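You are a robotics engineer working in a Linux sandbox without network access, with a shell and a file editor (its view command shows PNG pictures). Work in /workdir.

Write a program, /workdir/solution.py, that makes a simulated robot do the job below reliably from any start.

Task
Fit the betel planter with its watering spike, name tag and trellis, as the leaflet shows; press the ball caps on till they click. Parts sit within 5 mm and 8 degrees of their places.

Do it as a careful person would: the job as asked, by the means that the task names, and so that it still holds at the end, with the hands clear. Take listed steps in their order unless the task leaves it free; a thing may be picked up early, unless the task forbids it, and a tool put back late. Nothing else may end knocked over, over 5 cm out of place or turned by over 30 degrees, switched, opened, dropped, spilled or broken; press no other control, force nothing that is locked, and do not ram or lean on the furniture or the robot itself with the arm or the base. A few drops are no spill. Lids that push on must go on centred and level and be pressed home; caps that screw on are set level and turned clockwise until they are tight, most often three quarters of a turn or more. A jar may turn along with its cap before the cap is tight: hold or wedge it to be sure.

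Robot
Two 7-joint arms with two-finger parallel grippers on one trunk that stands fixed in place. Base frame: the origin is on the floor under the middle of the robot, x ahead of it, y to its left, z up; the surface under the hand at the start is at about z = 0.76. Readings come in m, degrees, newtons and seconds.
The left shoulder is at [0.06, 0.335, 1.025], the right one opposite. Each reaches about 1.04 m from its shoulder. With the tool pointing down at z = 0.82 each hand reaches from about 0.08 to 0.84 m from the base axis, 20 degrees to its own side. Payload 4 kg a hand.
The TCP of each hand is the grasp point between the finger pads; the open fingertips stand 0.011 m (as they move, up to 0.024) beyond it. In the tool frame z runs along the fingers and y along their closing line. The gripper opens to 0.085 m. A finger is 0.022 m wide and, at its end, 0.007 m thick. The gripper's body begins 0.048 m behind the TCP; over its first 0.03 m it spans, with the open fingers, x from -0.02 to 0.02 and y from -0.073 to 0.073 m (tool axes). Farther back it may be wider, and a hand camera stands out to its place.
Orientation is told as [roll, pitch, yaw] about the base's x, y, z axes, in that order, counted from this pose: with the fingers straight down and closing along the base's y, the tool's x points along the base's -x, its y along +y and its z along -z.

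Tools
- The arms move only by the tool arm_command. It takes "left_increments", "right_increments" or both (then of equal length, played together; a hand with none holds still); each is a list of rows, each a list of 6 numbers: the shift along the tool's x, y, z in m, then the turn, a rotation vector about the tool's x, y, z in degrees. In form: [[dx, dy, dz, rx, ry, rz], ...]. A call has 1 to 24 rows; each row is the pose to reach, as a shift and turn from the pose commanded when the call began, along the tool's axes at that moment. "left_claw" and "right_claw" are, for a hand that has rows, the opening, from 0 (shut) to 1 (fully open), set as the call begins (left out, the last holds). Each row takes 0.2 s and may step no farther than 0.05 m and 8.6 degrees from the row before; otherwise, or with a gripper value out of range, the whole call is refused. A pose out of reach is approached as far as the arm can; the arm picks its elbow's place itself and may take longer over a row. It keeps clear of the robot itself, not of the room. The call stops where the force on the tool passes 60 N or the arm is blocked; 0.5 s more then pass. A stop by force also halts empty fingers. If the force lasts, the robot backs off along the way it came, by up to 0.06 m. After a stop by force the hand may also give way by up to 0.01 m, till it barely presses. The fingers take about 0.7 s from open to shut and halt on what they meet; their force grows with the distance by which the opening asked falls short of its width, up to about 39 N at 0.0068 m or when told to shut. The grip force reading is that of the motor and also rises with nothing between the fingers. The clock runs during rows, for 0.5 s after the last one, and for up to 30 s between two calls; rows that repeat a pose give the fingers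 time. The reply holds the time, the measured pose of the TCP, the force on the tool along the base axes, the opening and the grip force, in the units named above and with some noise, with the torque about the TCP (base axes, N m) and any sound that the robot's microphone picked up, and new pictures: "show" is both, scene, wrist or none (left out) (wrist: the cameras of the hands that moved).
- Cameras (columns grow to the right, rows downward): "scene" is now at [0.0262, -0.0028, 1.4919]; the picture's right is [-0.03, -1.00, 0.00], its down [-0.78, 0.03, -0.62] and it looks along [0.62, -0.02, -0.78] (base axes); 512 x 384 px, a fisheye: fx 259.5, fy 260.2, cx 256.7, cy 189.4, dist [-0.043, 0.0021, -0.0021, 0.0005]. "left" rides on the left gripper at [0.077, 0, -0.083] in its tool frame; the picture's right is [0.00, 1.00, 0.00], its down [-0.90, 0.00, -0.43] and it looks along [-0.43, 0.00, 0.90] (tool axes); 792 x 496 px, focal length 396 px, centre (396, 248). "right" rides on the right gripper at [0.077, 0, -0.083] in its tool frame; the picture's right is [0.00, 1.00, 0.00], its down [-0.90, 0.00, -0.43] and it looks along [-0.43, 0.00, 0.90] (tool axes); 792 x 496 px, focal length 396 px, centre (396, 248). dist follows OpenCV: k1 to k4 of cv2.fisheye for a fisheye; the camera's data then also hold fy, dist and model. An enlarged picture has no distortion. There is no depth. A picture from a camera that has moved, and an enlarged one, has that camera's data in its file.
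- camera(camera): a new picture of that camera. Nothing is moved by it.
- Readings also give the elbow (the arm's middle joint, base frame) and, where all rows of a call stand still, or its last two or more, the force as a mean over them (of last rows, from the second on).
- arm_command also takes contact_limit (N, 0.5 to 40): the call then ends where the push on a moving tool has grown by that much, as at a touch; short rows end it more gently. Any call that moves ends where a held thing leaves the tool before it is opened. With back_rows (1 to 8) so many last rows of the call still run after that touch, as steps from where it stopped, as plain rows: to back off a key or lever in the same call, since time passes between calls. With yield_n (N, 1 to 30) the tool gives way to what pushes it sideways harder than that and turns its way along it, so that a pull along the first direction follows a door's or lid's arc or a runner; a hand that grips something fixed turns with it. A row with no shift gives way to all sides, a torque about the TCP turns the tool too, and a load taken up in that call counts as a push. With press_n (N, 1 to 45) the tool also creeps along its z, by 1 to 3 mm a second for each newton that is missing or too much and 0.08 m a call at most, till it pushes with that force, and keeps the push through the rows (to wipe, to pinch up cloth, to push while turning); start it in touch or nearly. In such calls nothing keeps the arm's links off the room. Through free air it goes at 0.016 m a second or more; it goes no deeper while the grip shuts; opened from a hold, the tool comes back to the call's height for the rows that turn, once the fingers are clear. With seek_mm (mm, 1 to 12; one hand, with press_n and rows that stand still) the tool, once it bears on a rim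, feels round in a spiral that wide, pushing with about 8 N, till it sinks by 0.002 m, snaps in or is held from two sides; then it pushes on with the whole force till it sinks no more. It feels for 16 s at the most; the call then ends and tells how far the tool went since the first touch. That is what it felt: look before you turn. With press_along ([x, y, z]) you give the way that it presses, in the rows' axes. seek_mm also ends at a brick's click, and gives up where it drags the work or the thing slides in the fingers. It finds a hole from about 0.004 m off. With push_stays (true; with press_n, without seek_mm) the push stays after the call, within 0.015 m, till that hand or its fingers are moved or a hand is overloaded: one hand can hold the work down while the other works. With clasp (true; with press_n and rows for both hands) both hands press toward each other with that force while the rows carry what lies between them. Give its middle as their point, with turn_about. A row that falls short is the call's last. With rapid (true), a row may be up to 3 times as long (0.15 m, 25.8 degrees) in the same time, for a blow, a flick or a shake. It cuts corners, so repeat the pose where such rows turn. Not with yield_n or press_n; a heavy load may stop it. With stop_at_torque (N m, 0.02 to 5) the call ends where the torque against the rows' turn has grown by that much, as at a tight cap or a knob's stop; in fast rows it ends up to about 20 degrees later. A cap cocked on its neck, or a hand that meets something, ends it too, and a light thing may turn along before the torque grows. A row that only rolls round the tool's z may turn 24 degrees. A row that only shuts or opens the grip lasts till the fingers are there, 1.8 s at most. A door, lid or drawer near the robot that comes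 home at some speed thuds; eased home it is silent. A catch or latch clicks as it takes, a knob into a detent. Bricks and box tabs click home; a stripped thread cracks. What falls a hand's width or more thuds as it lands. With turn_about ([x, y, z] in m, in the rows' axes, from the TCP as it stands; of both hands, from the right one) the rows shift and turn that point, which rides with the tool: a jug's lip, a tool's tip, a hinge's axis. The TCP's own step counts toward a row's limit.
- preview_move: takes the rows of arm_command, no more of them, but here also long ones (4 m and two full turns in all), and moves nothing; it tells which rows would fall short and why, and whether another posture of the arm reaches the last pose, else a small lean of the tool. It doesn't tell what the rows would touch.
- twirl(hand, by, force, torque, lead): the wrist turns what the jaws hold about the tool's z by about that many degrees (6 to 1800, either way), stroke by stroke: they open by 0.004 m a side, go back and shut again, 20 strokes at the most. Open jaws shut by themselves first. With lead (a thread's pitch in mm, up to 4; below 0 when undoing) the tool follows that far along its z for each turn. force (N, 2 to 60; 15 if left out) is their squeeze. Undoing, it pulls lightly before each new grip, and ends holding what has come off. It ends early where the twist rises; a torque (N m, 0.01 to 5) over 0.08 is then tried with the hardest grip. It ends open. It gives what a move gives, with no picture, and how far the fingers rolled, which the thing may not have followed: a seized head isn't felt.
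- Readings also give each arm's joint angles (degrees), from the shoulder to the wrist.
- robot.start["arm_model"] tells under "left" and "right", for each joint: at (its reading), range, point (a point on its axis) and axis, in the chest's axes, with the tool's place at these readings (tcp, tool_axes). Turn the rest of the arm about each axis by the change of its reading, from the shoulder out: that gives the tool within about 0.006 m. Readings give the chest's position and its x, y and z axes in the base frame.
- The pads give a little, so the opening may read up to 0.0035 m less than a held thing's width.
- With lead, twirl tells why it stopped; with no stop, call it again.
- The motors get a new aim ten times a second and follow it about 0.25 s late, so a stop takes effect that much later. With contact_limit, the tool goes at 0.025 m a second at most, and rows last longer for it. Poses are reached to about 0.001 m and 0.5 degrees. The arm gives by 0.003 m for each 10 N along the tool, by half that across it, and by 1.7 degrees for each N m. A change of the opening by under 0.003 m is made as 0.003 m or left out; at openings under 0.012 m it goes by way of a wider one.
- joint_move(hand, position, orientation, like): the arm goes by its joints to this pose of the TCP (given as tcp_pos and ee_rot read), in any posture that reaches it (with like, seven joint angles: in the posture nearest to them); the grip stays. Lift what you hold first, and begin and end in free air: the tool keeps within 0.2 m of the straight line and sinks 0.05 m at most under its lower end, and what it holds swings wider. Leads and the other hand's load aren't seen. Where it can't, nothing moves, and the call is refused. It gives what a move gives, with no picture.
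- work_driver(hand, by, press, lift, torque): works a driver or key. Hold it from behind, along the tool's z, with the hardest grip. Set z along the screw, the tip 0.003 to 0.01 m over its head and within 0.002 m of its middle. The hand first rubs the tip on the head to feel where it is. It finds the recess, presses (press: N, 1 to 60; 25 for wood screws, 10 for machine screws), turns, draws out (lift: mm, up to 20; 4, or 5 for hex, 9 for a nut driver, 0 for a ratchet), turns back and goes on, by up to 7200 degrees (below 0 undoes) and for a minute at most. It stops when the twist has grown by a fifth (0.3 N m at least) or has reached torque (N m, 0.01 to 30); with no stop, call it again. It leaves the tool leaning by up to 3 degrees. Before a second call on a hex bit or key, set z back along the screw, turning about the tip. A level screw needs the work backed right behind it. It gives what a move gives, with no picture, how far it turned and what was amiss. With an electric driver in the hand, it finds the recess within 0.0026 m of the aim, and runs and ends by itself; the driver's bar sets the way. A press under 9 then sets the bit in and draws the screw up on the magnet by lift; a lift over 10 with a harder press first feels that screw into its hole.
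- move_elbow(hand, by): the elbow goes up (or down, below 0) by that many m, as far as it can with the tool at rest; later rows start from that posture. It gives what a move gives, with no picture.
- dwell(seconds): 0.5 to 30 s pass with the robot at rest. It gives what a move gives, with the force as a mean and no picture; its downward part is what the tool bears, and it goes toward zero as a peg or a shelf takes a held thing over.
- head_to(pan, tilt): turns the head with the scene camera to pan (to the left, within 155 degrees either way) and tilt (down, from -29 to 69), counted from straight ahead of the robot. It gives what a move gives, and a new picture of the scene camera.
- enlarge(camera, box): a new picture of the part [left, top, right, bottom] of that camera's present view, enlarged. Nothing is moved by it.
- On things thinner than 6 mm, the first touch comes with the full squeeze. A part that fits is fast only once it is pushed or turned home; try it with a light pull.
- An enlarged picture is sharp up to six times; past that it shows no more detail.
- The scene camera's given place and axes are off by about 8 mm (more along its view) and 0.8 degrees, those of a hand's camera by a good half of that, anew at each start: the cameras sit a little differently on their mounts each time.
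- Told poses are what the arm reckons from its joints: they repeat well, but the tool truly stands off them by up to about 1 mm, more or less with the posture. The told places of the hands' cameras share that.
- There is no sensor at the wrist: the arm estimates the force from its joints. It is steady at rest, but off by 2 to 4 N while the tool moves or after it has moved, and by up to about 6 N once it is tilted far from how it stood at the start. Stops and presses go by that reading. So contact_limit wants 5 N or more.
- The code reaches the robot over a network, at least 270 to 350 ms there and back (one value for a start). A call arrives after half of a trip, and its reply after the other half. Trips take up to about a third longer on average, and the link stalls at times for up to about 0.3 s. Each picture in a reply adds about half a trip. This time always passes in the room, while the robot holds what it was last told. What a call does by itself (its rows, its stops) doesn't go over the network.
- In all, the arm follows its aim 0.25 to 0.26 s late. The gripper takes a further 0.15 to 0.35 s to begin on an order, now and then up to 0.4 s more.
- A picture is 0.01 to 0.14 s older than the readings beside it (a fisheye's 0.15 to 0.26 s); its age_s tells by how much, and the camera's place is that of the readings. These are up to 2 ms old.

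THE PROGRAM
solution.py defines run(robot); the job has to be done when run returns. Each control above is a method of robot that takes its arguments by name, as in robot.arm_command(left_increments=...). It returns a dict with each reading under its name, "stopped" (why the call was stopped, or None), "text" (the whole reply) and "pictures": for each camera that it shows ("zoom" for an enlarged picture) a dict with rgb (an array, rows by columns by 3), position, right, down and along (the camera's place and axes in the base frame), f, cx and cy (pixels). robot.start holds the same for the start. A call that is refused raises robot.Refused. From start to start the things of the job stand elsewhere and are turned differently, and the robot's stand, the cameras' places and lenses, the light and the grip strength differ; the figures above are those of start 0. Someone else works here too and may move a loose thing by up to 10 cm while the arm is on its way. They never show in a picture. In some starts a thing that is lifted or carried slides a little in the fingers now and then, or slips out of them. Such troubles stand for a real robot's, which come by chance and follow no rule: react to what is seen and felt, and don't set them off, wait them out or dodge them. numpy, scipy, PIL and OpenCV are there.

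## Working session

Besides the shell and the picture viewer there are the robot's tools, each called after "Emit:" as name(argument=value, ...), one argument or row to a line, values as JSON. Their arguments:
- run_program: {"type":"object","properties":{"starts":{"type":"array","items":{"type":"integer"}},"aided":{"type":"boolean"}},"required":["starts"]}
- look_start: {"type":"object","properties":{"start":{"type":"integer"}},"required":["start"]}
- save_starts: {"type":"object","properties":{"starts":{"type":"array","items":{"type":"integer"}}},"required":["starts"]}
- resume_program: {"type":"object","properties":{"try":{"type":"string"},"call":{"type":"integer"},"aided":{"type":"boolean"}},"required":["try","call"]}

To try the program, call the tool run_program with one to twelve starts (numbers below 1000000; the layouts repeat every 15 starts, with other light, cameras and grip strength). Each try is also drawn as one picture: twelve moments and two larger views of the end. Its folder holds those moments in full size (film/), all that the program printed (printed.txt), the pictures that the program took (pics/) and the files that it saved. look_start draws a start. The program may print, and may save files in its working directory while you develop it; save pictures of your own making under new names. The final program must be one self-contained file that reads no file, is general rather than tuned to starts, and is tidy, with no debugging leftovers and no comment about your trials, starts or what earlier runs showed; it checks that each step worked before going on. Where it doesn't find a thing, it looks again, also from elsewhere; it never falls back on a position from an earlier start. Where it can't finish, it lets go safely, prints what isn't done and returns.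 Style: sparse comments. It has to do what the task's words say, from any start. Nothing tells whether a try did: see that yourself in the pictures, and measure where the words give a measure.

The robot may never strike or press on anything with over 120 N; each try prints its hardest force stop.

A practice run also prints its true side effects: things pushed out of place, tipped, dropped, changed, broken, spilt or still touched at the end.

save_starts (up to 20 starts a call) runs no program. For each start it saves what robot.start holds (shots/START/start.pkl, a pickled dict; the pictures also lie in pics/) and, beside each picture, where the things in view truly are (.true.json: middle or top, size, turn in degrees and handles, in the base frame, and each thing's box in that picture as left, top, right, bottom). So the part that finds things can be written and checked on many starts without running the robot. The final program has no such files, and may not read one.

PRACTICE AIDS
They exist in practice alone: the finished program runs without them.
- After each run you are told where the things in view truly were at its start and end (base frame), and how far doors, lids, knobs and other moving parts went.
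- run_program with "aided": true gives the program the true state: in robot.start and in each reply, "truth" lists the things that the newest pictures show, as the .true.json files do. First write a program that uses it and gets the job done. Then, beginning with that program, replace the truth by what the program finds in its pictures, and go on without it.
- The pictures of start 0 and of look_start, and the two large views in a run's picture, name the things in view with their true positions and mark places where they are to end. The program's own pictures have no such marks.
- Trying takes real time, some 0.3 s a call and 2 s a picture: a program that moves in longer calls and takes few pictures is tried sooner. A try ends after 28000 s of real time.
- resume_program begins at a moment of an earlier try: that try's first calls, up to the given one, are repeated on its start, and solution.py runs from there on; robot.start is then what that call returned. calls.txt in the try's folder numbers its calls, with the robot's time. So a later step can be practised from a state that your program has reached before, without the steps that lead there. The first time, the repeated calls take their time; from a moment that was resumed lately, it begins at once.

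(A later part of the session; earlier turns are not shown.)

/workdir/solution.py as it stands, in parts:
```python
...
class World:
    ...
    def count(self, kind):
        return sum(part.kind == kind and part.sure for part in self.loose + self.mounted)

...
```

Emit:
run_program(
  starts=[1072,1073,1074,1075,1076,1077,1078,1079,1080,1081,1082,1083],
)

```text
start 1072: the program ran to its end; ended at 667 s after 353 calls; force stops 0; side effects: none; picture: runs/064_start1072/film.png
truly, at the start (base frame, m): betel planter middle [0.6, 0.056, 0.854], turned -139.0 degrees; long cane middle [0.662, 0.479, 0.839], turned -96.0 degrees; rung middle [0.486, -0.249, 0.782], turned -93.0 degrees; short cane middle [0.573, 0.489, 0.812], turned -96.0 degrees; long cane middle [0.653, 0.395, 0.839], turned -96.0 degrees; rung middle [0.546, -0.252, 0.782], turned -93.0 degrees; short cane middle [0.563, 0.405, 0.812], turned -96.0 degrees; watering spike middle [0.661, -0.208, 0.802], turned -112.0 degrees; name tag middle [0.618, -0.316, 0.807], turned -93.0 degrees; ball cap middle [0.552, 0.359, 0.78], turned 39.0 degrees; ball cap middle [0.439, 0.441, 0.771], turned 66.0 degrees; cane board middle [0.593, 0.402, 0.775], turned -96.0 degrees; rung board middle [0.556, -0.252, 0.782], turned -93.0 degrees
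truly, at the end (base frame, m): betel planter middle [0.6, 0.056, 0.854], turned -139.0 degrees; long cane middle [0.544, 0.007, 0.921], turned -115.0 degrees; rung middle [0.601, 0.056, 1.042], turned -139.0 degrees; short cane middle [0.544, 0.006, 1.012], turned -174.0 degrees; long cane middle [0.657, 0.105, 0.921], turned -146.0 degrees; rung middle [0.6, 0.056, 0.964], turned -139.0 degrees; short cane middle [0.657, 0.106, 1.012], turned -86.0 degrees; watering spike middle [0.608, 0.102, 0.839], turned -70.0 degrees; name tag middle [0.552, 0.059, 0.839], turned -139.0 degrees; ball cap middle [0.657, 0.106, 1.062], turned 128.0 degrees; ball cap middle [0.544, 0.006, 1.062], turned -55.0 degrees

start 1073: the program ran to its end; ended at 662 s after 346 calls; force stops 0; side effects: none; picture: runs/064_start1073/film.png
truly, at the start (base frame, m): betel planter middle [0.594, 0.001, 0.854], turned -35.0 degrees; long cane middle [0.628, 0.426, 0.839], turned -94.0 degrees; rung middle [0.488, -0.349, 0.782], turned -89.0 degrees; short cane middle [0.538, 0.432, 0.812], turned -94.0 degrees; long cane middle [0.623, 0.341, 0.839], turned -94.0 degrees; rung middle [0.548, -0.348, 0.782], turned -89.0 degrees; short cane middle [0.533, 0.347, 0.812], turned -94.0 degrees; watering spike middle [0.639, -0.236, 0.802], turned -152.0 degrees; name tag middle [0.624, -0.407, 0.807], turned -89.0 degrees; ball cap middle [0.637, 0.23, 0.78], turned 106.0 degrees; ball cap middle [0.494, 0.406, 0.78], turned -34.0 degrees; cane board middle [0.563, 0.345, 0.775], turned -94.0 degrees; rung board middle [0.558, -0.348, 0.782], turned -89.0 degrees
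truly, at the end (base frame, m): betel planter middle [0.594, 0.001, 0.854], turned -35.0 degrees; long cane middle [0.532, 0.044, 0.921], turned -158.0 degrees; rung middle [0.594, 0.001, 1.042], turned -35.0 degrees; short cane middle [0.533, 0.044, 1.013], turned -173.0 degrees; long cane middle [0.656, -0.041, 0.921], turned -143.0 degrees; rung middle [0.595, 0.001, 0.964], turned -34.0 degrees; short cane middle [0.656, -0.041, 1.013], turned -83.0 degrees; watering spike middle [0.547, -0.003, 0.839], turned -127.0 degrees; name tag middle [0.603, -0.046, 0.839], turned -35.0 degrees; ball cap middle [0.656, -0.041, 1.062], turned 157.0 degrees; ball cap middle [0.533, 0.044, 1.062], turned 61.0 degrees

start 1074: the program ran to its end; ended at 831 s after 418 calls; force stops 0; side effects: none; picture: runs/064_start1074/film.png
truly, at the start (base frame, m): betel planter middle [0.706, 0.054, 0.854], turned 0.0 degrees; long cane middle [0.676, 0.382, 0.839], turned -89.0 degrees; rung middle [0.56, -0.26, 0.782], turned -78.0 degrees; short cane middle [0.586, 0.381, 0.812], turned -89.0 degrees; long cane middle [0.677, 0.297, 0.839], turned -89.0 degrees; rung middle [0.618, -0.247, 0.782], turned -78.0 degrees; short cane middle [0.587, 0.296, 0.812], turned -89.0 degrees; watering spike middle [0.689, -0.371, 0.802], turned 7.0 degrees; name tag middle [0.704, -0.29, 0.807], turned -78.0 degrees; ball cap middle [0.755, 0.492, 0.771], turned 120.0 degrees; ball cap middle [0.72, 0.347, 0.78], turned -59.0 degrees; cane board middle [0.617, 0.297, 0.775], turned -89.0 degrees
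truly, at the end (base frame, m): betel planter middle [0.706, 0.054, 0.854], turned 0.0 degrees; long cane middle [0.631, 0.054, 0.921], turned -105.0 degrees; rung middle [0.706, 0.054, 1.042], turned 0.0 degrees; short cane middle [0.631, 0.054, 1.012], turned -150.0 degrees; long cane middle [0.781, 0.054, 0.921], turned -120.0 degrees; rung middle [0.706, 0.054, 0.964], turned 0.0 degrees; short cane middle [0.781, 0.054, 1.012], turned -60.0 degrees; watering spike middle [0.669, 0.024, 0.839], turned 21.0 degrees; name tag middle [0.74, 0.02, 0.839], turned -1.0 degrees; ball cap middle [0.631, 0.054, 1.062], turned -71.0 degrees; ball cap middle [0.781, 0.054, 1.062], turned 97.0 degrees

start 1075: the program ran to its end; ended at 689 s after 350 calls; force stops 0; side effects: none; picture: runs/064_start1075/film.png
truly, at the start (base frame, m): betel planter middle [0.653, 0.004, 0.854], turned 39.0 degrees; long cane middle [0.618, 0.43, 0.839], turned -89.0 degrees; rung middle [0.521, -0.349, 0.782], turned -93.0 degrees; short cane middle [0.528, 0.429, 0.812], turned -89.0 degrees; long cane middle [0.619, 0.345, 0.839], turned -89.0 degrees; rung middle [0.581, -0.351, 0.782], turned -93.0 degrees; short cane middle [0.529, 0.344, 0.812], turned -89.0 degrees; watering spike middle [0.689, -0.415, 0.802], turned -93.0 degrees; name tag middle [0.653, -0.415, 0.807], turned -93.0 degrees; ball cap middle [0.483, 0.446, 0.78], turned -97.0 degrees; ball cap middle [0.567, 0.215, 0.78], turned 108.0 degrees; rung board middle [0.591, -0.352, 0.782], turned -93.0 degrees; cane board middle [0.559, 0.344, 0.775], turned -89.0 degrees
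truly, at the end (base frame, m): betel planter middle [0.653, 0.004, 0.854], turned 39.0 degrees; long cane middle [0.595, -0.044, 0.921], turned -170.0 degrees; rung middle [0.654, 0.003, 1.042], turned -141.0 degrees; short cane middle [0.595, -0.045, 1.012], turned -155.0 degrees; long cane middle [0.711, 0.051, 0.921], turned -109.0 degrees; rung middle [0.654, 0.004, 0.964], turned -140.0 degrees; short cane middle [0.711, 0.051, 1.013], turned -65.0 degrees; watering spike middle [0.645, -0.042, 0.839], turned -113.0 degrees; name tag middle [0.701, -0.001, 0.839], turned 40.0 degrees; ball cap middle [0.595, -0.044, 1.062], turned 116.0 degrees; ball cap middle [0.711, 0.051, 1.062], turned 167.0 degrees

start 1076: the program ran to its end; ended at 626 s after 347 calls; force stops 0; side effects: none; picture: runs/064_start1076/film.png
truly, at the start (base frame, m): betel planter middle [0.672, 0.143, 0.854], turned 127.0 degrees; long cane middle [0.631, 0.533, 0.839], turned -90.0 degrees; rung middle [0.516, -0.147, 0.782], turned -89.0 degrees; short cane middle [0.541, 0.532, 0.812], turned -90.0 degrees; long cane middle [0.632, 0.448, 0.839], turned -90.0 degrees; rung middle [0.576, -0.146, 0.782], turned -89.0 degrees; short cane middle [0.542, 0.447, 0.812], turned -90.0 degrees; watering spike middle [0.682, -0.031, 0.802], turned 58.0 degrees; name tag middle [0.652, -0.205, 0.807], turned -89.0 degrees; ball cap middle [0.491, 0.379, 0.78], turned 168.0 degrees; ball cap middle [0.6, 0.392, 0.78], turned -103.0 degrees; rung board middle [0.586, -0.146, 0.782], turned -89.0 degrees; cane board middle [0.572, 0.447, 0.775], turned -90.0 degrees
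truly, at the end (base frame, m): betel planter middle [0.672, 0.143, 0.854], turned 127.0 degrees; long cane middle [0.627, 0.202, 0.922], turned -142.0 degrees; rung middle [0.673, 0.143, 1.042], turned -52.0 degrees; short cane middle [0.627, 0.202, 1.013], turned -123.0 degrees; long cane middle [0.718, 0.083, 0.921], turned -112.0 degrees; rung middle [0.672, 0.142, 0.964], turned -52.0 degrees; short cane middle [0.718, 0.083, 1.012], turned -82.0 degrees; watering spike middle [0.717, 0.132, 0.839], turned 112.0 degrees; name tag middle [0.679, 0.19, 0.839], turned -53.0 degrees; ball cap middle [0.627, 0.202, 1.062], turned -133.0 degrees; ball cap middle [0.718, 0.083, 1.062], turned 86.0 degrees

start 1077: the program ran to its end; ended at 700 s after 357 calls; force stops 0; side effects: none; picture: runs/064_start1077/film.png
truly, at the start (base frame, m): betel planter middle [0.659, 0.08, 0.854], turned 18.0 degrees; long cane middle [0.628, 0.455, 0.839], turned -94.0 degrees; rung middle [0.485, -0.215, 0.782], turned -91.0 degrees; short cane middle [0.538, 0.461, 0.812], turned -94.0 degrees; long cane middle [0.622, 0.37, 0.839], turned -94.0 degrees; rung middle [0.545, -0.216, 0.782], turned -91.0 degrees; short cane middle [0.533, 0.376, 0.812], turned -94.0 degrees; watering spike middle [0.697, -0.295, 0.774], turned -69.0 degrees; name tag middle [0.619, -0.277, 0.807], turned -91.0 degrees; ball cap middle [0.577, 0.35, 0.78], turned -13.0 degrees; ball cap middle [0.658, 0.3, 0.78], turned -9.0 degrees; cane board middle [0.562, 0.374, 0.775], turned -94.0 degrees; rung board middle [0.555, -0.216, 0.782], turned -91.0 degrees
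truly, at the end (base frame, m): betel planter middle [0.659, 0.08, 0.854], turned 18.0 degrees; long cane middle [0.588, 0.057, 0.921], turned -154.0 degrees; rung middle [0.659, 0.08, 1.042], turned -162.0 degrees; short cane middle [0.588, 0.056, 1.012], turned -165.0 degrees; long cane middle [0.73, 0.103, 0.921], turned -106.0 degrees; rung middle [0.66, 0.079, 0.964], turned 18.0 degrees; short cane middle [0.73, 0.103, 1.012], turned -75.0 degrees; watering spike middle [0.635, 0.04, 0.839], turned 3.0 degrees; name tag middle [0.702, 0.058, 0.839], turned -162.0 degrees; ball cap middle [0.588, 0.056, 1.062], turned 102.0 degrees; ball cap middle [0.73, 0.103, 1.062], turned 115.0 degrees

start 1078: the program ran to its end; ended at 637 s after 347 calls; force stops 0; side effects: none; picture: runs/064_start1078/film.png
truly, at the start (base frame, m): betel planter middle [0.654, 0.158, 0.854], turned -20.0 degrees; long cane middle [0.69, 0.55, 0.839], turned -83.0 degrees; rung middle [0.536, -0.174, 0.782], turned -88.0 degrees; short cane middle [0.6, 0.54, 0.812], turned -83.0 degrees; long cane middle [0.7, 0.466, 0.839], turned -83.0 degrees; rung middle [0.596, -0.171, 0.782], turned -88.0 degrees; short cane middle [0.611, 0.455, 0.812], turned -83.0 degrees; watering spike middle [0.707, -0.144, 0.802], turned -22.0 degrees; name tag middle [0.673, -0.228, 0.807], turned -88.0 degrees; ball cap middle [0.492, 0.526, 0.775], turned -176.0 degrees; ball cap middle [0.58, 0.332, 0.78], turned 106.0 degrees; cane board middle [0.64, 0.459, 0.775], turned -83.0 degrees; rung board middle [0.606, -0.171, 0.782], turned -88.0 degrees
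truly, at the end (base frame, m): betel planter middle [0.654, 0.158, 0.854], turned -20.0 degrees; long cane middle [0.584, 0.184, 0.921], turned -147.0 degrees; rung middle [0.655, 0.159, 1.042], turned -20.0 degrees; short cane middle [0.584, 0.184, 1.012], turned -149.0 degrees; long cane middle [0.725, 0.133, 0.921], turned -132.0 degrees; rung middle [0.655, 0.158, 0.964], turned -20.0 degrees; short cane middle [0.725, 0.133, 1.012], turned -88.0 degrees; watering spike middle [0.61, 0.143, 0.839], turned -12.0 degrees; name tag middle [0.675, 0.115, 0.839], turned -20.0 degrees; ball cap middle [0.584, 0.184, 1.062], turned -160.0 degrees; ball cap middle [0.725, 0.133, 1.062], turned 167.0 degrees

start 1079: the program ran to its end; ended at 684 s after 364 calls; force stops 0; side effects: none; picture: runs/064_start1079/film.png
truly, at the start (base frame, m): betel planter middle [0.657, 0.154, 0.854], turned -93.0 degrees; long cane middle [0.693, 0.562, 0.839], turned -97.0 degrees; rung middle [0.577, -0.156, 0.782], turned -97.0 degrees; short cane middle [0.603, 0.573, 0.812], turned -97.0 degrees; long cane middle [0.682, 0.477, 0.839], turned -97.0 degrees; rung middle [0.636, -0.164, 0.782], turned -97.0 degrees; short cane middle [0.592, 0.489, 0.812], turned -97.0 degrees; watering spike middle [0.737, -0.265, 0.802], turned 156.0 degrees; name tag middle [0.703, -0.232, 0.807], turned -97.0 degrees; ball cap middle [0.734, 0.319, 0.771], turned 40.0 degrees; ball cap middle [0.602, 0.407, 0.78], turned -147.0 degrees; cane board middle [0.622, 0.485, 0.775], turned -97.0 degrees
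truly, at the end (base frame, m): betel planter middle [0.657, 0.154, 0.854], turned -93.0 degrees; long cane middle [0.652, 0.079, 0.921], turned -176.0 degrees; rung middle [0.657, 0.153, 1.042], turned -94.0 degrees; short cane middle [0.652, 0.079, 1.012], turned -177.0 degrees; long cane middle [0.661, 0.228, 0.921], turned -129.0 degrees; rung middle [0.657, 0.154, 0.964], turned -93.0 degrees; short cane middle [0.662, 0.228, 1.012], turned -146.0 degrees; watering spike middle [0.63, 0.191, 0.839], turned -162.0 degrees; name tag middle [0.621, 0.121, 0.839], turned -93.0 degrees; ball cap middle [0.662, 0.228, 1.062], turned -96.0 degrees; ball cap middle [0.652, 0.079, 1.062], turned 139.0 degrees

start 1080: the program ran to its end; ended at 822 s after 426 calls; force stops 0; side effects: none; picture: runs/064_start1080/film.png
truly, at the start (base frame, m): betel planter middle [0.612, -0.053, 0.854], turned -61.0 degrees; long cane middle [0.615, 0.346, 0.839], turned -91.0 degrees; rung middle [0.525, -0.373, 0.782], turned -86.0 degrees; short cane middle [0.525, 0.348, 0.812], turned -91.0 degrees; long cane middle [0.613, 0.261, 0.839], turned -91.0 degrees; rung middle [0.585, -0.369, 0.782], turned -86.0 degrees; short cane middle [0.523, 0.263, 0.812], turned -91.0 degrees; watering spike middle [0.45, -0.431, 0.794], turned 64.0 degrees; name tag middle [0.664, -0.423, 0.807], turned -86.0 degrees; ball cap middle [0.567, 0.162, 0.78], turned 145.0 degrees; ball cap middle [0.479, 0.41, 0.78], turned -30.0 degrees; cane board middle [0.553, 0.263, 0.775], turned -91.0 degrees; fresh betel leaf middle [0.821, 0.354, 0.765], its own corners [[0.797, 0.298, 0.764], [0.855, 0.304, 0.765], [0.825, 0.42, 0.764], [0.821, 0.419, 0.764]], 100%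 lying open
truly, at the end (base frame, m): betel planter middle [0.612, -0.053, 0.854], turned -61.0 degrees; long cane middle [0.576, 0.012, 0.921], turned -150.0 degrees; rung middle [0.613, -0.052, 1.042], turned -61.0 degrees; short cane middle [0.576, 0.012, 1.013], turned -167.0 degrees; long cane middle [0.649, -0.118, 0.922], turned -152.0 degrees; rung middle [0.612, -0.053, 0.964], turned -61.0 degrees; short cane middle [0.649, -0.118, 1.013], turned -76.0 degrees; watering spike middle [0.569, -0.036, 0.839], turned -92.0 degrees; name tag middle [0.599, -0.099, 0.839], turned -61.0 degrees; ball cap middle [0.649, -0.118, 1.062], turned -154.0 degrees; ball cap middle [0.576, 0.012, 1.062], turned 146.0 degrees

start 1081: the program ran to its end; ended at 868 s after 438 calls; force stops 0; side effects: none; picture: runs/064_start1081/film.png
truly, at the start (base frame, m): betel planter middle [0.651, 0.049, 0.854], turned 134.0 degrees; long cane middle [0.63, 0.435, 0.839], turned -90.0 degrees; rung middle [0.487, -0.271, 0.782], turned -88.0 degrees; short cane middle [0.54, 0.435, 0.812], turned -90.0 degrees; long cane middle [0.63, 0.35, 0.839], turned -90.0 degrees; rung middle [0.547, -0.268, 0.782], turned -88.0 degrees; short cane middle [0.54, 0.35, 0.812], turned -90.0 degrees; watering spike middle [0.685, -0.31, 0.794], turned 21.0 degrees; name tag middle [0.625, -0.325, 0.807], turned -88.0 degrees; ball cap middle [0.703, 0.298, 0.775], turned -10.0 degrees; cane board middle [0.57, 0.35, 0.775], turned -90.0 degrees
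truly, at the end (base frame, m): betel planter middle [0.651, 0.049, 0.854], turned 134.0 degrees; long cane middle [0.598, 0.103, 0.921], turned -151.0 degrees; rung middle [0.65, 0.048, 1.042], turned -46.0 degrees; short cane middle [0.599, 0.102, 1.012], turned -52.0 degrees; long cane middle [0.703, -0.005, 0.921], turned -151.0 degrees; rung middle [0.651, 0.048, 0.964], turned -46.0 degrees; short cane middle [0.703, -0.005, 1.012], turned 164.0 degrees; watering spike middle [0.697, 0.044, 0.839], turned 11.0 degrees; name tag middle [0.651, 0.097, 0.839], turned -46.0 degrees; ball cap middle [0.599, 0.102, 1.062], turned -174.0 degrees; ball cap middle [0.703, -0.005, 1.062], turned 132.0 degrees

start 1082: the program ran to its end; ended at 664 s after 345 calls; force stops 0; side effects: none; picture: runs/064_start1082/film.png
truly, at the start (base frame, m): betel planter middle [0.707, 0.144, 0.854], turned -68.0 degrees; long cane middle [0.735, 0.539, 0.839], turned -91.0 degrees; rung middle [0.611, -0.179, 0.782], turned -85.0 degrees; short cane middle [0.645, 0.54, 0.812], turned -91.0 degrees; long cane middle [0.733, 0.454, 0.839], turned -91.0 degrees; rung middle [0.671, -0.174, 0.782], turned -85.0 degrees; short cane middle [0.643, 0.455, 0.812], turned -91.0 degrees; watering spike middle [0.816, -0.09, 0.774], turned -76.0 degrees; name tag middle [0.751, -0.227, 0.807], turned -85.0 degrees; ball cap middle [0.625, 0.586, 0.78], turned 93.0 degrees; ball cap middle [0.846, 0.31, 0.772], turned -139.0 degrees; cane board middle [0.673, 0.455, 0.775], turned -91.0 degrees; rung board middle [0.681, -0.173, 0.782], turned -85.0 degrees
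truly, at the end (base frame, m): betel planter middle [0.707, 0.144, 0.854], turned -68.0 degrees; long cane middle [0.679, 0.214, 0.921], turned -144.0 degrees; rung middle [0.708, 0.144, 1.042], turned -67.0 degrees; short cane middle [0.679, 0.214, 1.012], turned -143.0 degrees; long cane middle [0.736, 0.075, 0.921], turned -144.0 degrees; rung middle [0.708, 0.144, 0.964], turned -68.0 degrees; short cane middle [0.736, 0.075, 1.012], turned -84.0 degrees; watering spike middle [0.665, 0.167, 0.839], turned -55.0 degrees; name tag middle [0.689, 0.1, 0.839], turned -68.0 degrees; ball cap middle [0.679, 0.214, 1.062], turned -120.0 degrees; ball cap middle [0.736, 0.075, 1.062], turned 141.0 degrees

start 1083: the program ran to its end; ended at 716 s after 383 calls; force stops 0; side effects: none; picture: runs/064_start1083/film.png
truly, at the start (base frame, m): betel planter middle [0.764, 0.032, 0.854], turned -17.0 degrees; long cane middle [0.721, 0.428, 0.839], turned -82.0 degrees; rung middle [0.62, -0.247, 0.782], turned -90.0 degrees; short cane middle [0.632, 0.416, 0.812], turned -82.0 degrees; long cane middle [0.733, 0.344, 0.839], turned -82.0 degrees; rung middle [0.68, -0.247, 0.782], turned -90.0 degrees; short cane middle [0.644, 0.332, 0.812], turned -82.0 degrees; watering spike middle [0.551, -0.198, 0.794], turned -85.0 degrees; name tag middle [0.755, -0.307, 0.807], turned -90.0 degrees; ball cap middle [0.713, 0.241, 0.78], turned -160.0 degrees; ball cap middle [0.609, 0.251, 0.78], turned -48.0 degrees; rung board middle [0.69, -0.247, 0.782], turned -90.0 degrees
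truly, at the end (base frame, m): betel planter middle [0.764, 0.032, 0.854], turned -17.0 degrees; long cane middle [0.693, 0.054, 0.921], turned -84.0 degrees; rung middle [0.765, 0.031, 1.042], turned 163.0 degrees; short cane middle [0.693, 0.054, 1.012], turned -130.0 degrees; long cane middle [0.836, 0.01, 0.921], turned -113.0 degrees; rung middle [0.764, 0.031, 0.964], turned 163.0 degrees; short cane middle [0.836, 0.01, 1.013], turned -145.0 degrees; watering spike middle [0.721, 0.013, 0.839], turned -109.0 degrees; name tag middle [0.786, -0.011, 0.839], turned -17.0 degrees; ball cap middle [0.836, 0.01, 1.062], turned 142.0 degrees; ball cap middle [0.693, 0.054, 1.062], turned 80.0 degrees
```

```bash
cd /workdir; md5sum solution.py runs/064_start1072/solution.py; cat runs/064_*/printed.txt | wc -c; python - <<'E'
import glob,re
for d in sorted(glob.glob('/workdir/runs/064_*')):
    s=''.join({'arm_command':'a','joint_move':'j','camera':'C'}.get(l.split()[-1],'?') for l in open(d+'/calls.txt') if l.strip() and l[0].isdigit())
    trip=[(s[:m.start()].count('C')) for m in re.finditer(r'j+Cj+Cj+C',s)]
    print(d[-4:],s.count('C'),'pictures; three-sided looks begin at picture no.',trip[2:])
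E
```

```text
0725563024db3ad304b3c43fd07599d8  solution.py
0725563024db3ad304b3c43fd07599d8  runs/064_start1072/solution.py
0
1072 92 pictures; three-sided looks begin at picture no. [89]
1073 92 pictures; three-sided looks begin at picture no. [89]
1074 105 pictures; three-sided looks begin at picture no. [25, 28, 102]
1075 92 pictures; three-sided looks begin at picture no. [89]
1076 92 pictures; three-sided looks begin at picture no. [89]
1077 92 pictures; three-sided looks begin at picture no. [89]
1078 93 pictures; three-sided looks begin at picture no. [90]
1079 94 pictures; three-sided looks begin at picture no. [91]
1080 109 pictures; three-sided looks begin at picture no. [13, 34, 47, 106]
1081 116 pictures; three-sided looks begin at picture no. [32, 68, 101, 113]
1082 93 pictures; three-sided looks begin at picture no. [90]
1083 95 pictures; three-sided looks begin at picture no. [55, 92]
```

View /workdir/runs/064_start1083/film.png

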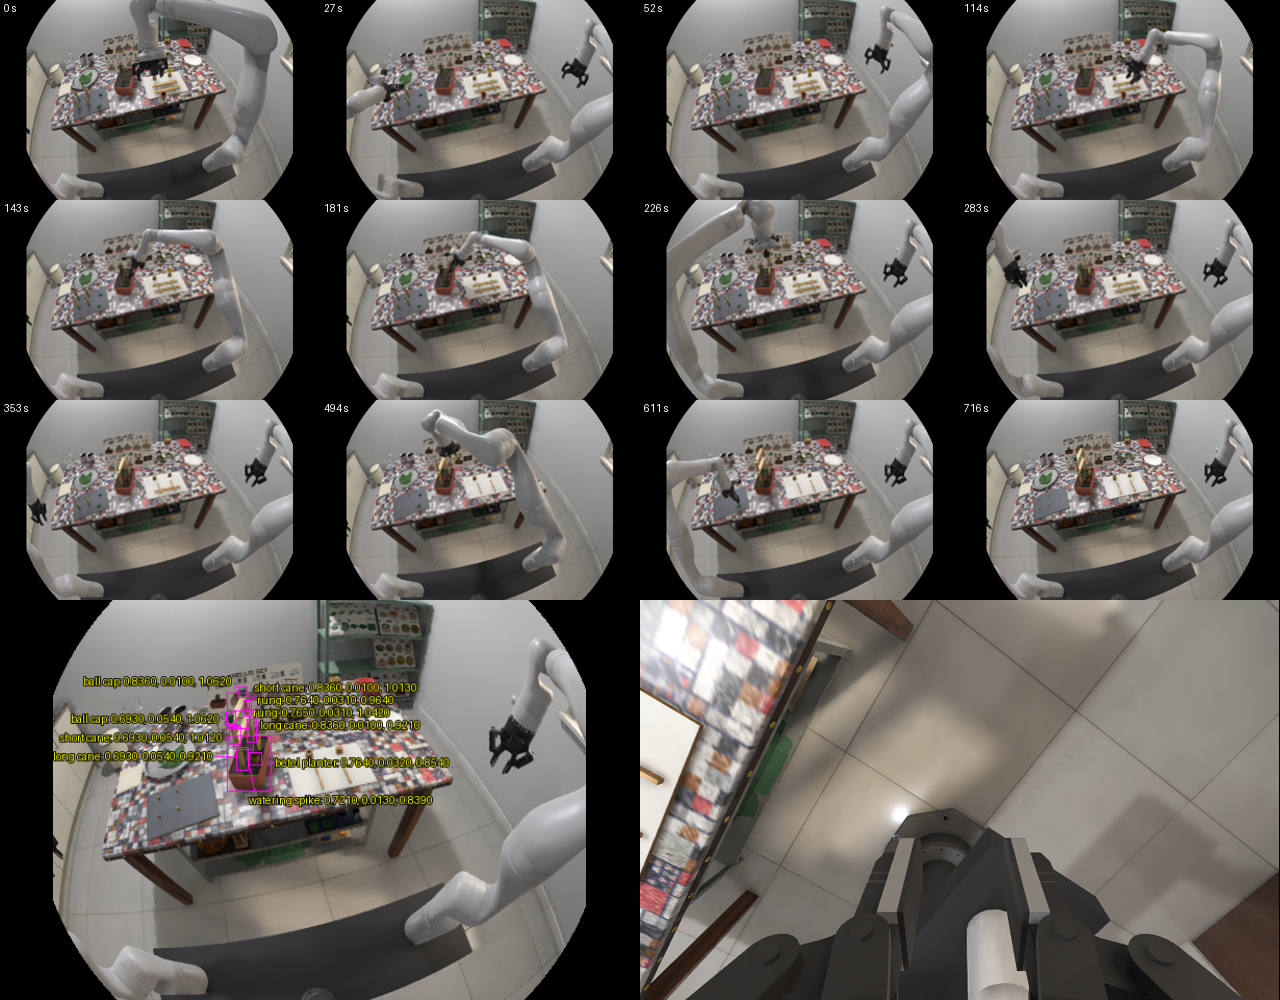

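```bash
cd /workdir; python - <<'E'
import glob,os,cv2,numpy as np
rows=[]
for run,n in ((1074,25),(1080,13),(1080,34),(1080,47),(1081,32),(1081,68),(1081,101),(1083,55)):
    P=sorted([p for p in glob.glob(f'/workdir/runs/064_start{run}/pics/*.png') if '/000_' not in p],key=lambda p:int(os.path.basename(p).split('_')[0]))
    ims=[]
    for k in ((n-1,n,n+1,n+4,n+7) if run==1074 else (n-2,n-1,n,n+1,n+4)):
        im=cv2.resize(cv2.imread(P[k]),None,fx=.42,fy=.42,interpolation=cv2.INTER_AREA); cv2.putText(im,f'{run} #{k} {os.path.basename(P[k])[:-4]}',(3,13),0,.45,(0,255,255),1); ims.append(im)
    rows.append(np.hstack(ims))
cv2.imwrite('/tmp/a.png',np.vstack(rows[:4])); cv2.imwrite('/tmp/b.png',np.vstack(rows[4:]))
E
grep -n "#" solution.py | grep -v "# ----" | cut -c1-150
```

```text
250:# Per kind: its main colour, and the ways it can rest as (roll, tilt, the yaws to try).
355:# Per colour: hue, its tolerance, and the saturations between which it becomes certain.
400:        # In bright light the warm colours lose their red first.
523:    # A tag that is nearly upright stands in a slot, which leaves it little room to lean.
734:BRUSH = -2 * MM  # room that is accepted as a last resort
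1204:# Per kind, the ways to grip it: the place between the pads (closing along its y), the width in mm, and a cost.
1214:# More ways, good only for getting a part out of an awkward place.
1225:# How far in mm the fingertips reach past that place, how far it lies off the pads' middle, and a cost.
1229:EASY = 11  # a plan that costs more is cramped or has gone wrong before
1239:        # The pads have to reach past a round part's axis, at a pinch only with one corner.
1250:        # Its slot is narrow, and it shows only its edge in the hand: it may have tipped between the pads unseen.
1385:        # A cap lies in the fingers' shadow: its outline cannot tell a slide.
1517:        # For a flat tag the fingertips go right down to the ground.
1522:        # Too wide a gap means that something else was caught along with the part.
1528:        # The jaws centre the part along their closing line.
1611:        # The slanted fingers meet the rim with their side edges, 7 mm ahead of their tips' middle.
1639:        # A fallen tag offers only its edges; back in its holder it can be taken by its faces.
1687:            # A tag that cannot be laid flat is set down on its foot, leaning so that it tips over into the layby.
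1732:            # In some grips the camera faces away from the place.
1738:        # A hard touch would turn the tag between the pads.
1756:            # A tag that jams with its foot in the slot is turned upright there.
1773:        # Seen edge on, a fallen tag looks much like one that stands.
1784:        # A tilted hand sets the lower edge of its fingertips on the cap's axis, so that the cap stays level.
```

View /tmp/a.png

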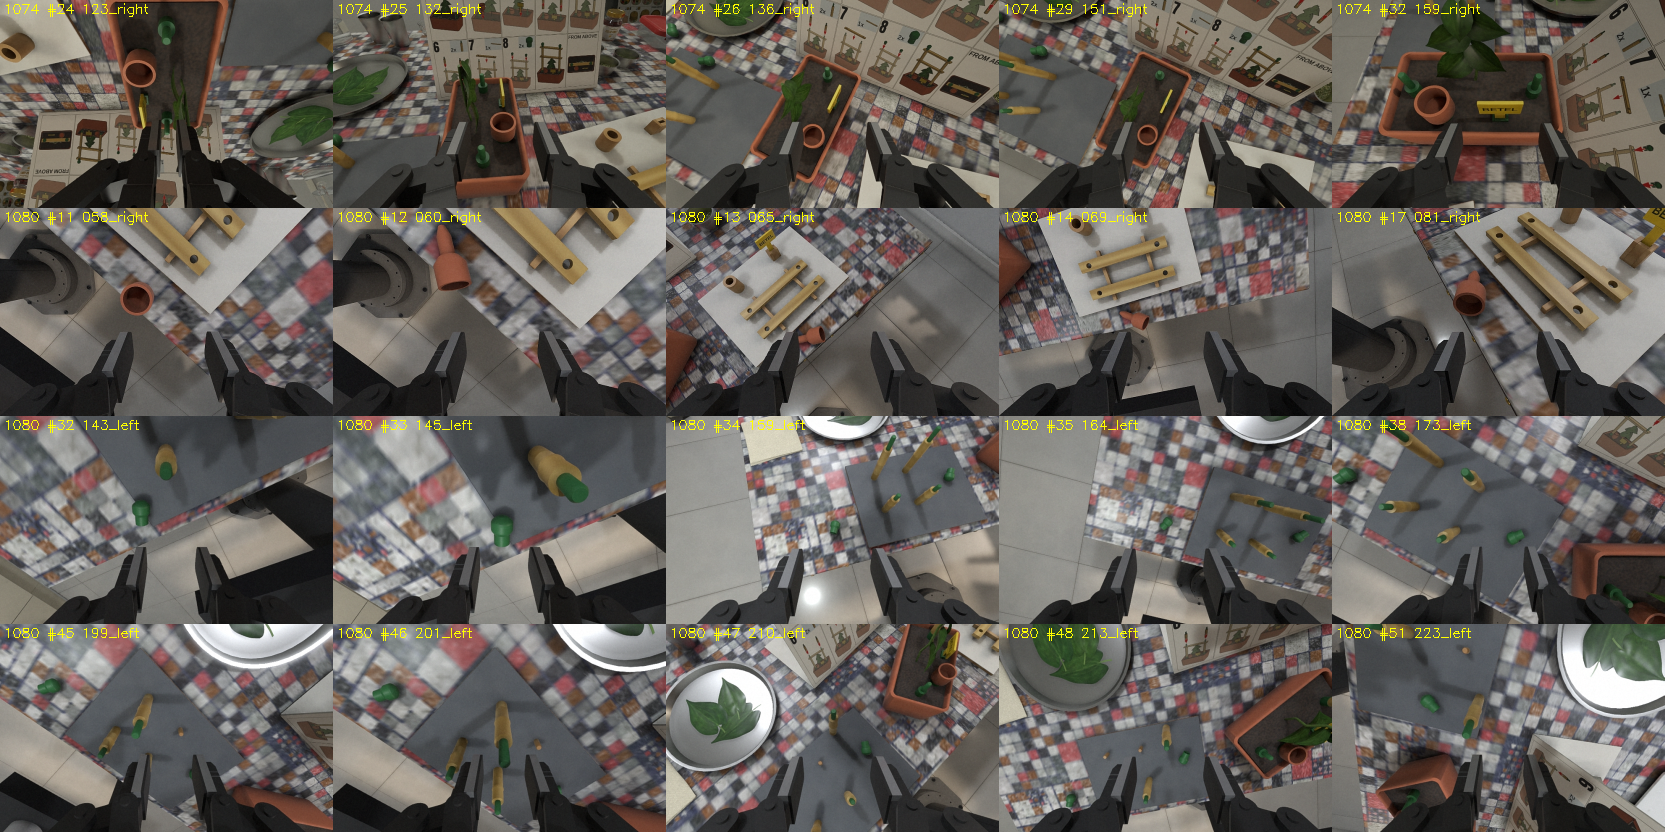

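View /tmp/b.png

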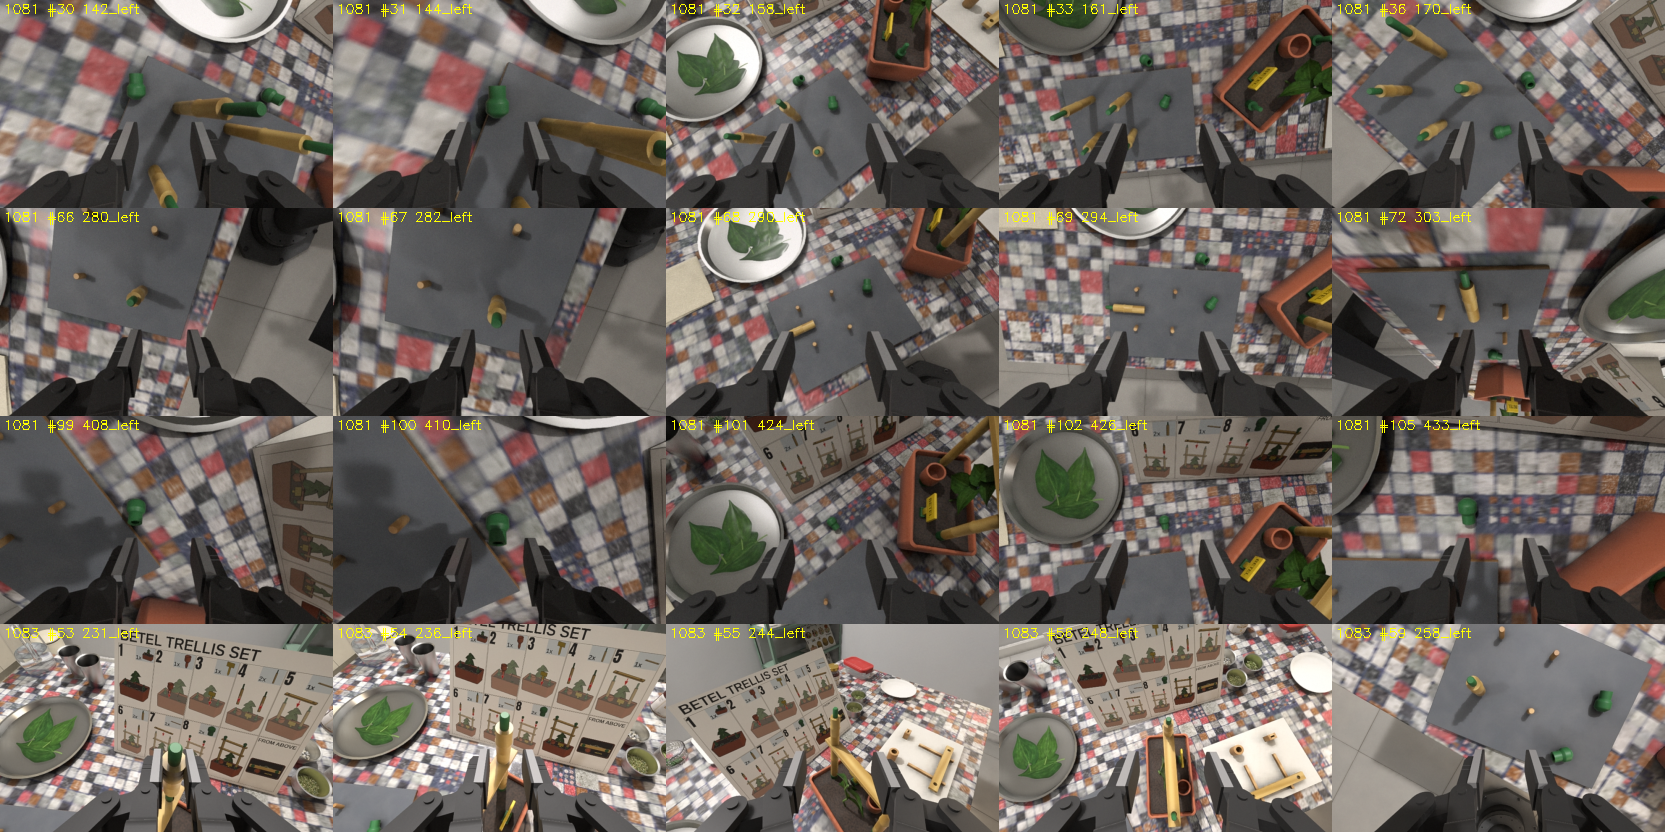

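Emit:
run_program(
  starts=[1084,1085,1086],
)

```text
start 1084: the program ran to its end; ended at 721 s after 372 calls; force stops 0; side effects: none; picture: runs/065_start1084/film.png
truly, at the start (base frame, m): betel planter middle [0.634, 0.058, 0.854], turned -150.0 degrees; long cane middle [0.716, 0.415, 0.839], turned -93.0 degrees; rung middle [0.552, -0.238, 0.782], turned -86.0 degrees; short cane middle [0.626, 0.419, 0.812], turned -93.0 degrees; long cane middle [0.712, 0.33, 0.839], turned -93.0 degrees; rung middle [0.612, -0.234, 0.782], turned -86.0 degrees; short cane middle [0.622, 0.334, 0.812], turned -93.0 degrees; watering spike middle [0.701, -0.358, 0.802], turned 140.0 degrees; name tag middle [0.69, -0.289, 0.807], turned -86.0 degrees; ball cap middle [0.574, 0.387, 0.78], turned 154.0 degrees; ball cap middle [0.579, 0.242, 0.78], turned 86.0 degrees; rung board middle [0.622, -0.233, 0.782], turned -86.0 degrees
truly, at the end (base frame, m): betel planter middle [0.634, 0.058, 0.854], turned -150.0 degrees; long cane middle [0.569, 0.02, 0.921], turned -154.0 degrees; rung middle [0.635, 0.057, 1.042], turned -150.0 degrees; short cane middle [0.569, 0.02, 1.012], turned -153.0 degrees; long cane middle [0.699, 0.096, 0.921], turned -122.0 degrees; rung middle [0.634, 0.058, 0.964], turned 30.0 degrees; short cane middle [0.7, 0.095, 1.012], turned -108.0 degrees; watering spike middle [0.651, 0.102, 0.839], turned 170.0 degrees; name tag middle [0.587, 0.071, 0.839], turned 30.0 degrees; ball cap middle [0.569, 0.02, 1.062], turned -161.0 degrees; ball cap middle [0.7, 0.095, 1.062], turned 169.0 degrees

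start 1085: the program ran to its end; ended at 708 s after 362 calls; force stops 0; side effects: none; picture: runs/065_start1085/film.png
truly, at the start (base frame, m): betel planter middle [0.707, 0.107, 0.854], turned 34.0 degrees; long cane middle [0.662, 0.517, 0.839], turned -89.0 degrees; rung middle [0.548, -0.192, 0.782], turned -87.0 degrees; short cane middle [0.572, 0.515, 0.812], turned -89.0 degrees; long cane middle [0.664, 0.432, 0.839], turned -89.0 degrees; rung middle [0.608, -0.189, 0.782], turned -87.0 degrees; short cane middle [0.574, 0.43, 0.812], turned -89.0 degrees; watering spike middle [0.687, -0.092, 0.802], turned -156.0 degrees; name tag middle [0.686, -0.246, 0.807], turned -87.0 degrees; ball cap middle [0.609, 0.341, 0.78], turned -161.0 degrees; ball cap middle [0.621, 0.291, 0.78], turned -103.0 degrees; cane board middle [0.604, 0.431, 0.775], turned -89.0 degrees
truly, at the end (base frame, m): betel planter middle [0.707, 0.107, 0.854], turned 34.0 degrees; long cane middle [0.645, 0.065, 0.922], turned -160.0 degrees; rung middle [0.707, 0.108, 1.042], turned -146.0 degrees; short cane middle [0.646, 0.066, 1.013], turned -84.0 degrees; long cane middle [0.769, 0.149, 0.922], turned -129.0 degrees; rung middle [0.707, 0.108, 0.964], turned -146.0 degrees; short cane middle [0.769, 0.149, 1.013], turned -130.0 degrees; watering spike middle [0.694, 0.063, 0.839], turned -152.0 degrees; name tag middle [0.754, 0.099, 0.839], turned -147.0 degrees; ball cap middle [0.646, 0.066, 1.062], turned 102.0 degrees; ball cap middle [0.769, 0.149, 1.062], turned 131.0 degrees

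start 1086: the program ran to its end; ended at 930 s after 496 calls; force stops 0; side effects: none; picture: runs/065_start1086/film.png
truly, at the start (base frame, m): betel planter middle [0.659, 0.16, 0.854], turned -16.0 degrees; long cane middle [0.672, 0.565, 0.839], turned -86.0 degrees; rung middle [0.577, -0.16, 0.782], turned -75.0 degrees; short cane middle [0.583, 0.559, 0.812], turned -86.0 degrees; long cane middle [0.678, 0.48, 0.839], turned -86.0 degrees; rung middle [0.635, -0.144, 0.782], turned -75.0 degrees; short cane middle [0.588, 0.474, 0.812], turned -86.0 degrees; watering spike middle [0.597, -0.007, 0.802], turned 102.0 degrees; name tag middle [0.723, -0.182, 0.807], turned -75.0 degrees; ball cap middle [0.677, 0.608, 0.78], turned -155.0 degrees; ball cap middle [0.637, 0.545, 0.78], turned 175.0 degrees; cane board middle [0.618, 0.476, 0.775], turned -86.0 degrees
truly, at the end (base frame, m): betel planter middle [0.659, 0.16, 0.854], turned -16.0 degrees; long cane middle [0.587, 0.181, 0.922], turned 0.0 degrees; rung middle [0.66, 0.161, 1.042], turned -16.0 degrees; short cane middle [0.587, 0.182, 1.013], turned -156.0 degrees; long cane middle [0.731, 0.139, 0.921], turned -132.0 degrees; rung middle [0.659, 0.16, 0.964], turned -17.0 degrees; short cane middle [0.732, 0.139, 1.013], turned -88.0 degrees; watering spike middle [0.617, 0.141, 0.839], turned 130.0 degrees; name tag middle [0.682, 0.117, 0.839], turned -17.0 degrees; ball cap middle [0.587, 0.182, 1.062], turned -122.0 degrees; ball cap middle [0.732, 0.139, 1.062], turned -175.0 degrees
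```

```bash
cd /workdir; md5sum solution.py runs/065_start1086/solution.py; python - <<'E'
import glob,re,os,cv2,numpy as np
rows=[]
for d in sorted(glob.glob('/workdir/runs/065_*')):
    s=''.join({'arm_command':'a','joint_move':'j','camera':'C'}.get(l.split()[-1],'?') for l in open(d+'/calls.txt') if l.strip() and l[0].isdigit())
    trip=[(s[:m.start()].count('C')) for m in re.finditer(r'j+Cj+Cj+C',s)][2:-1]
    print(d[-4:],s.count('C'),trip)
    P=sorted([p for p in glob.glob(d+'/pics/*.png') if '/000_' not in p],key=lambda p:int(os.path.basename(p).split('_')[0]))
    for n in trip:
        ims=[]
        for k in (n-1,n,n+1,n+4):
            im=cv2.resize(cv2.imread(P[k]),None,fx=.4,fy=.4,interpolation=cv2.INTER_AREA); cv2.putText(im,f'{d[-4:]} #{k} {os.path.basename(P[k])[:-4]}',(3,13),0,.45,(0,255,255),1); ims.append(im)
        rows.append(np.hstack(ims))
cv2.imwrite('/tmp/a.png',np.vstack(rows))
E
```

```text
0725563024db3ad304b3c43fd07599d8  solution.py
0725563024db3ad304b3c43fd07599d8  runs/065_start1086/solution.py
1084 97 [50]
1085 92 []
1086 128 [36, 42, 47, 50, 53, 111]
```

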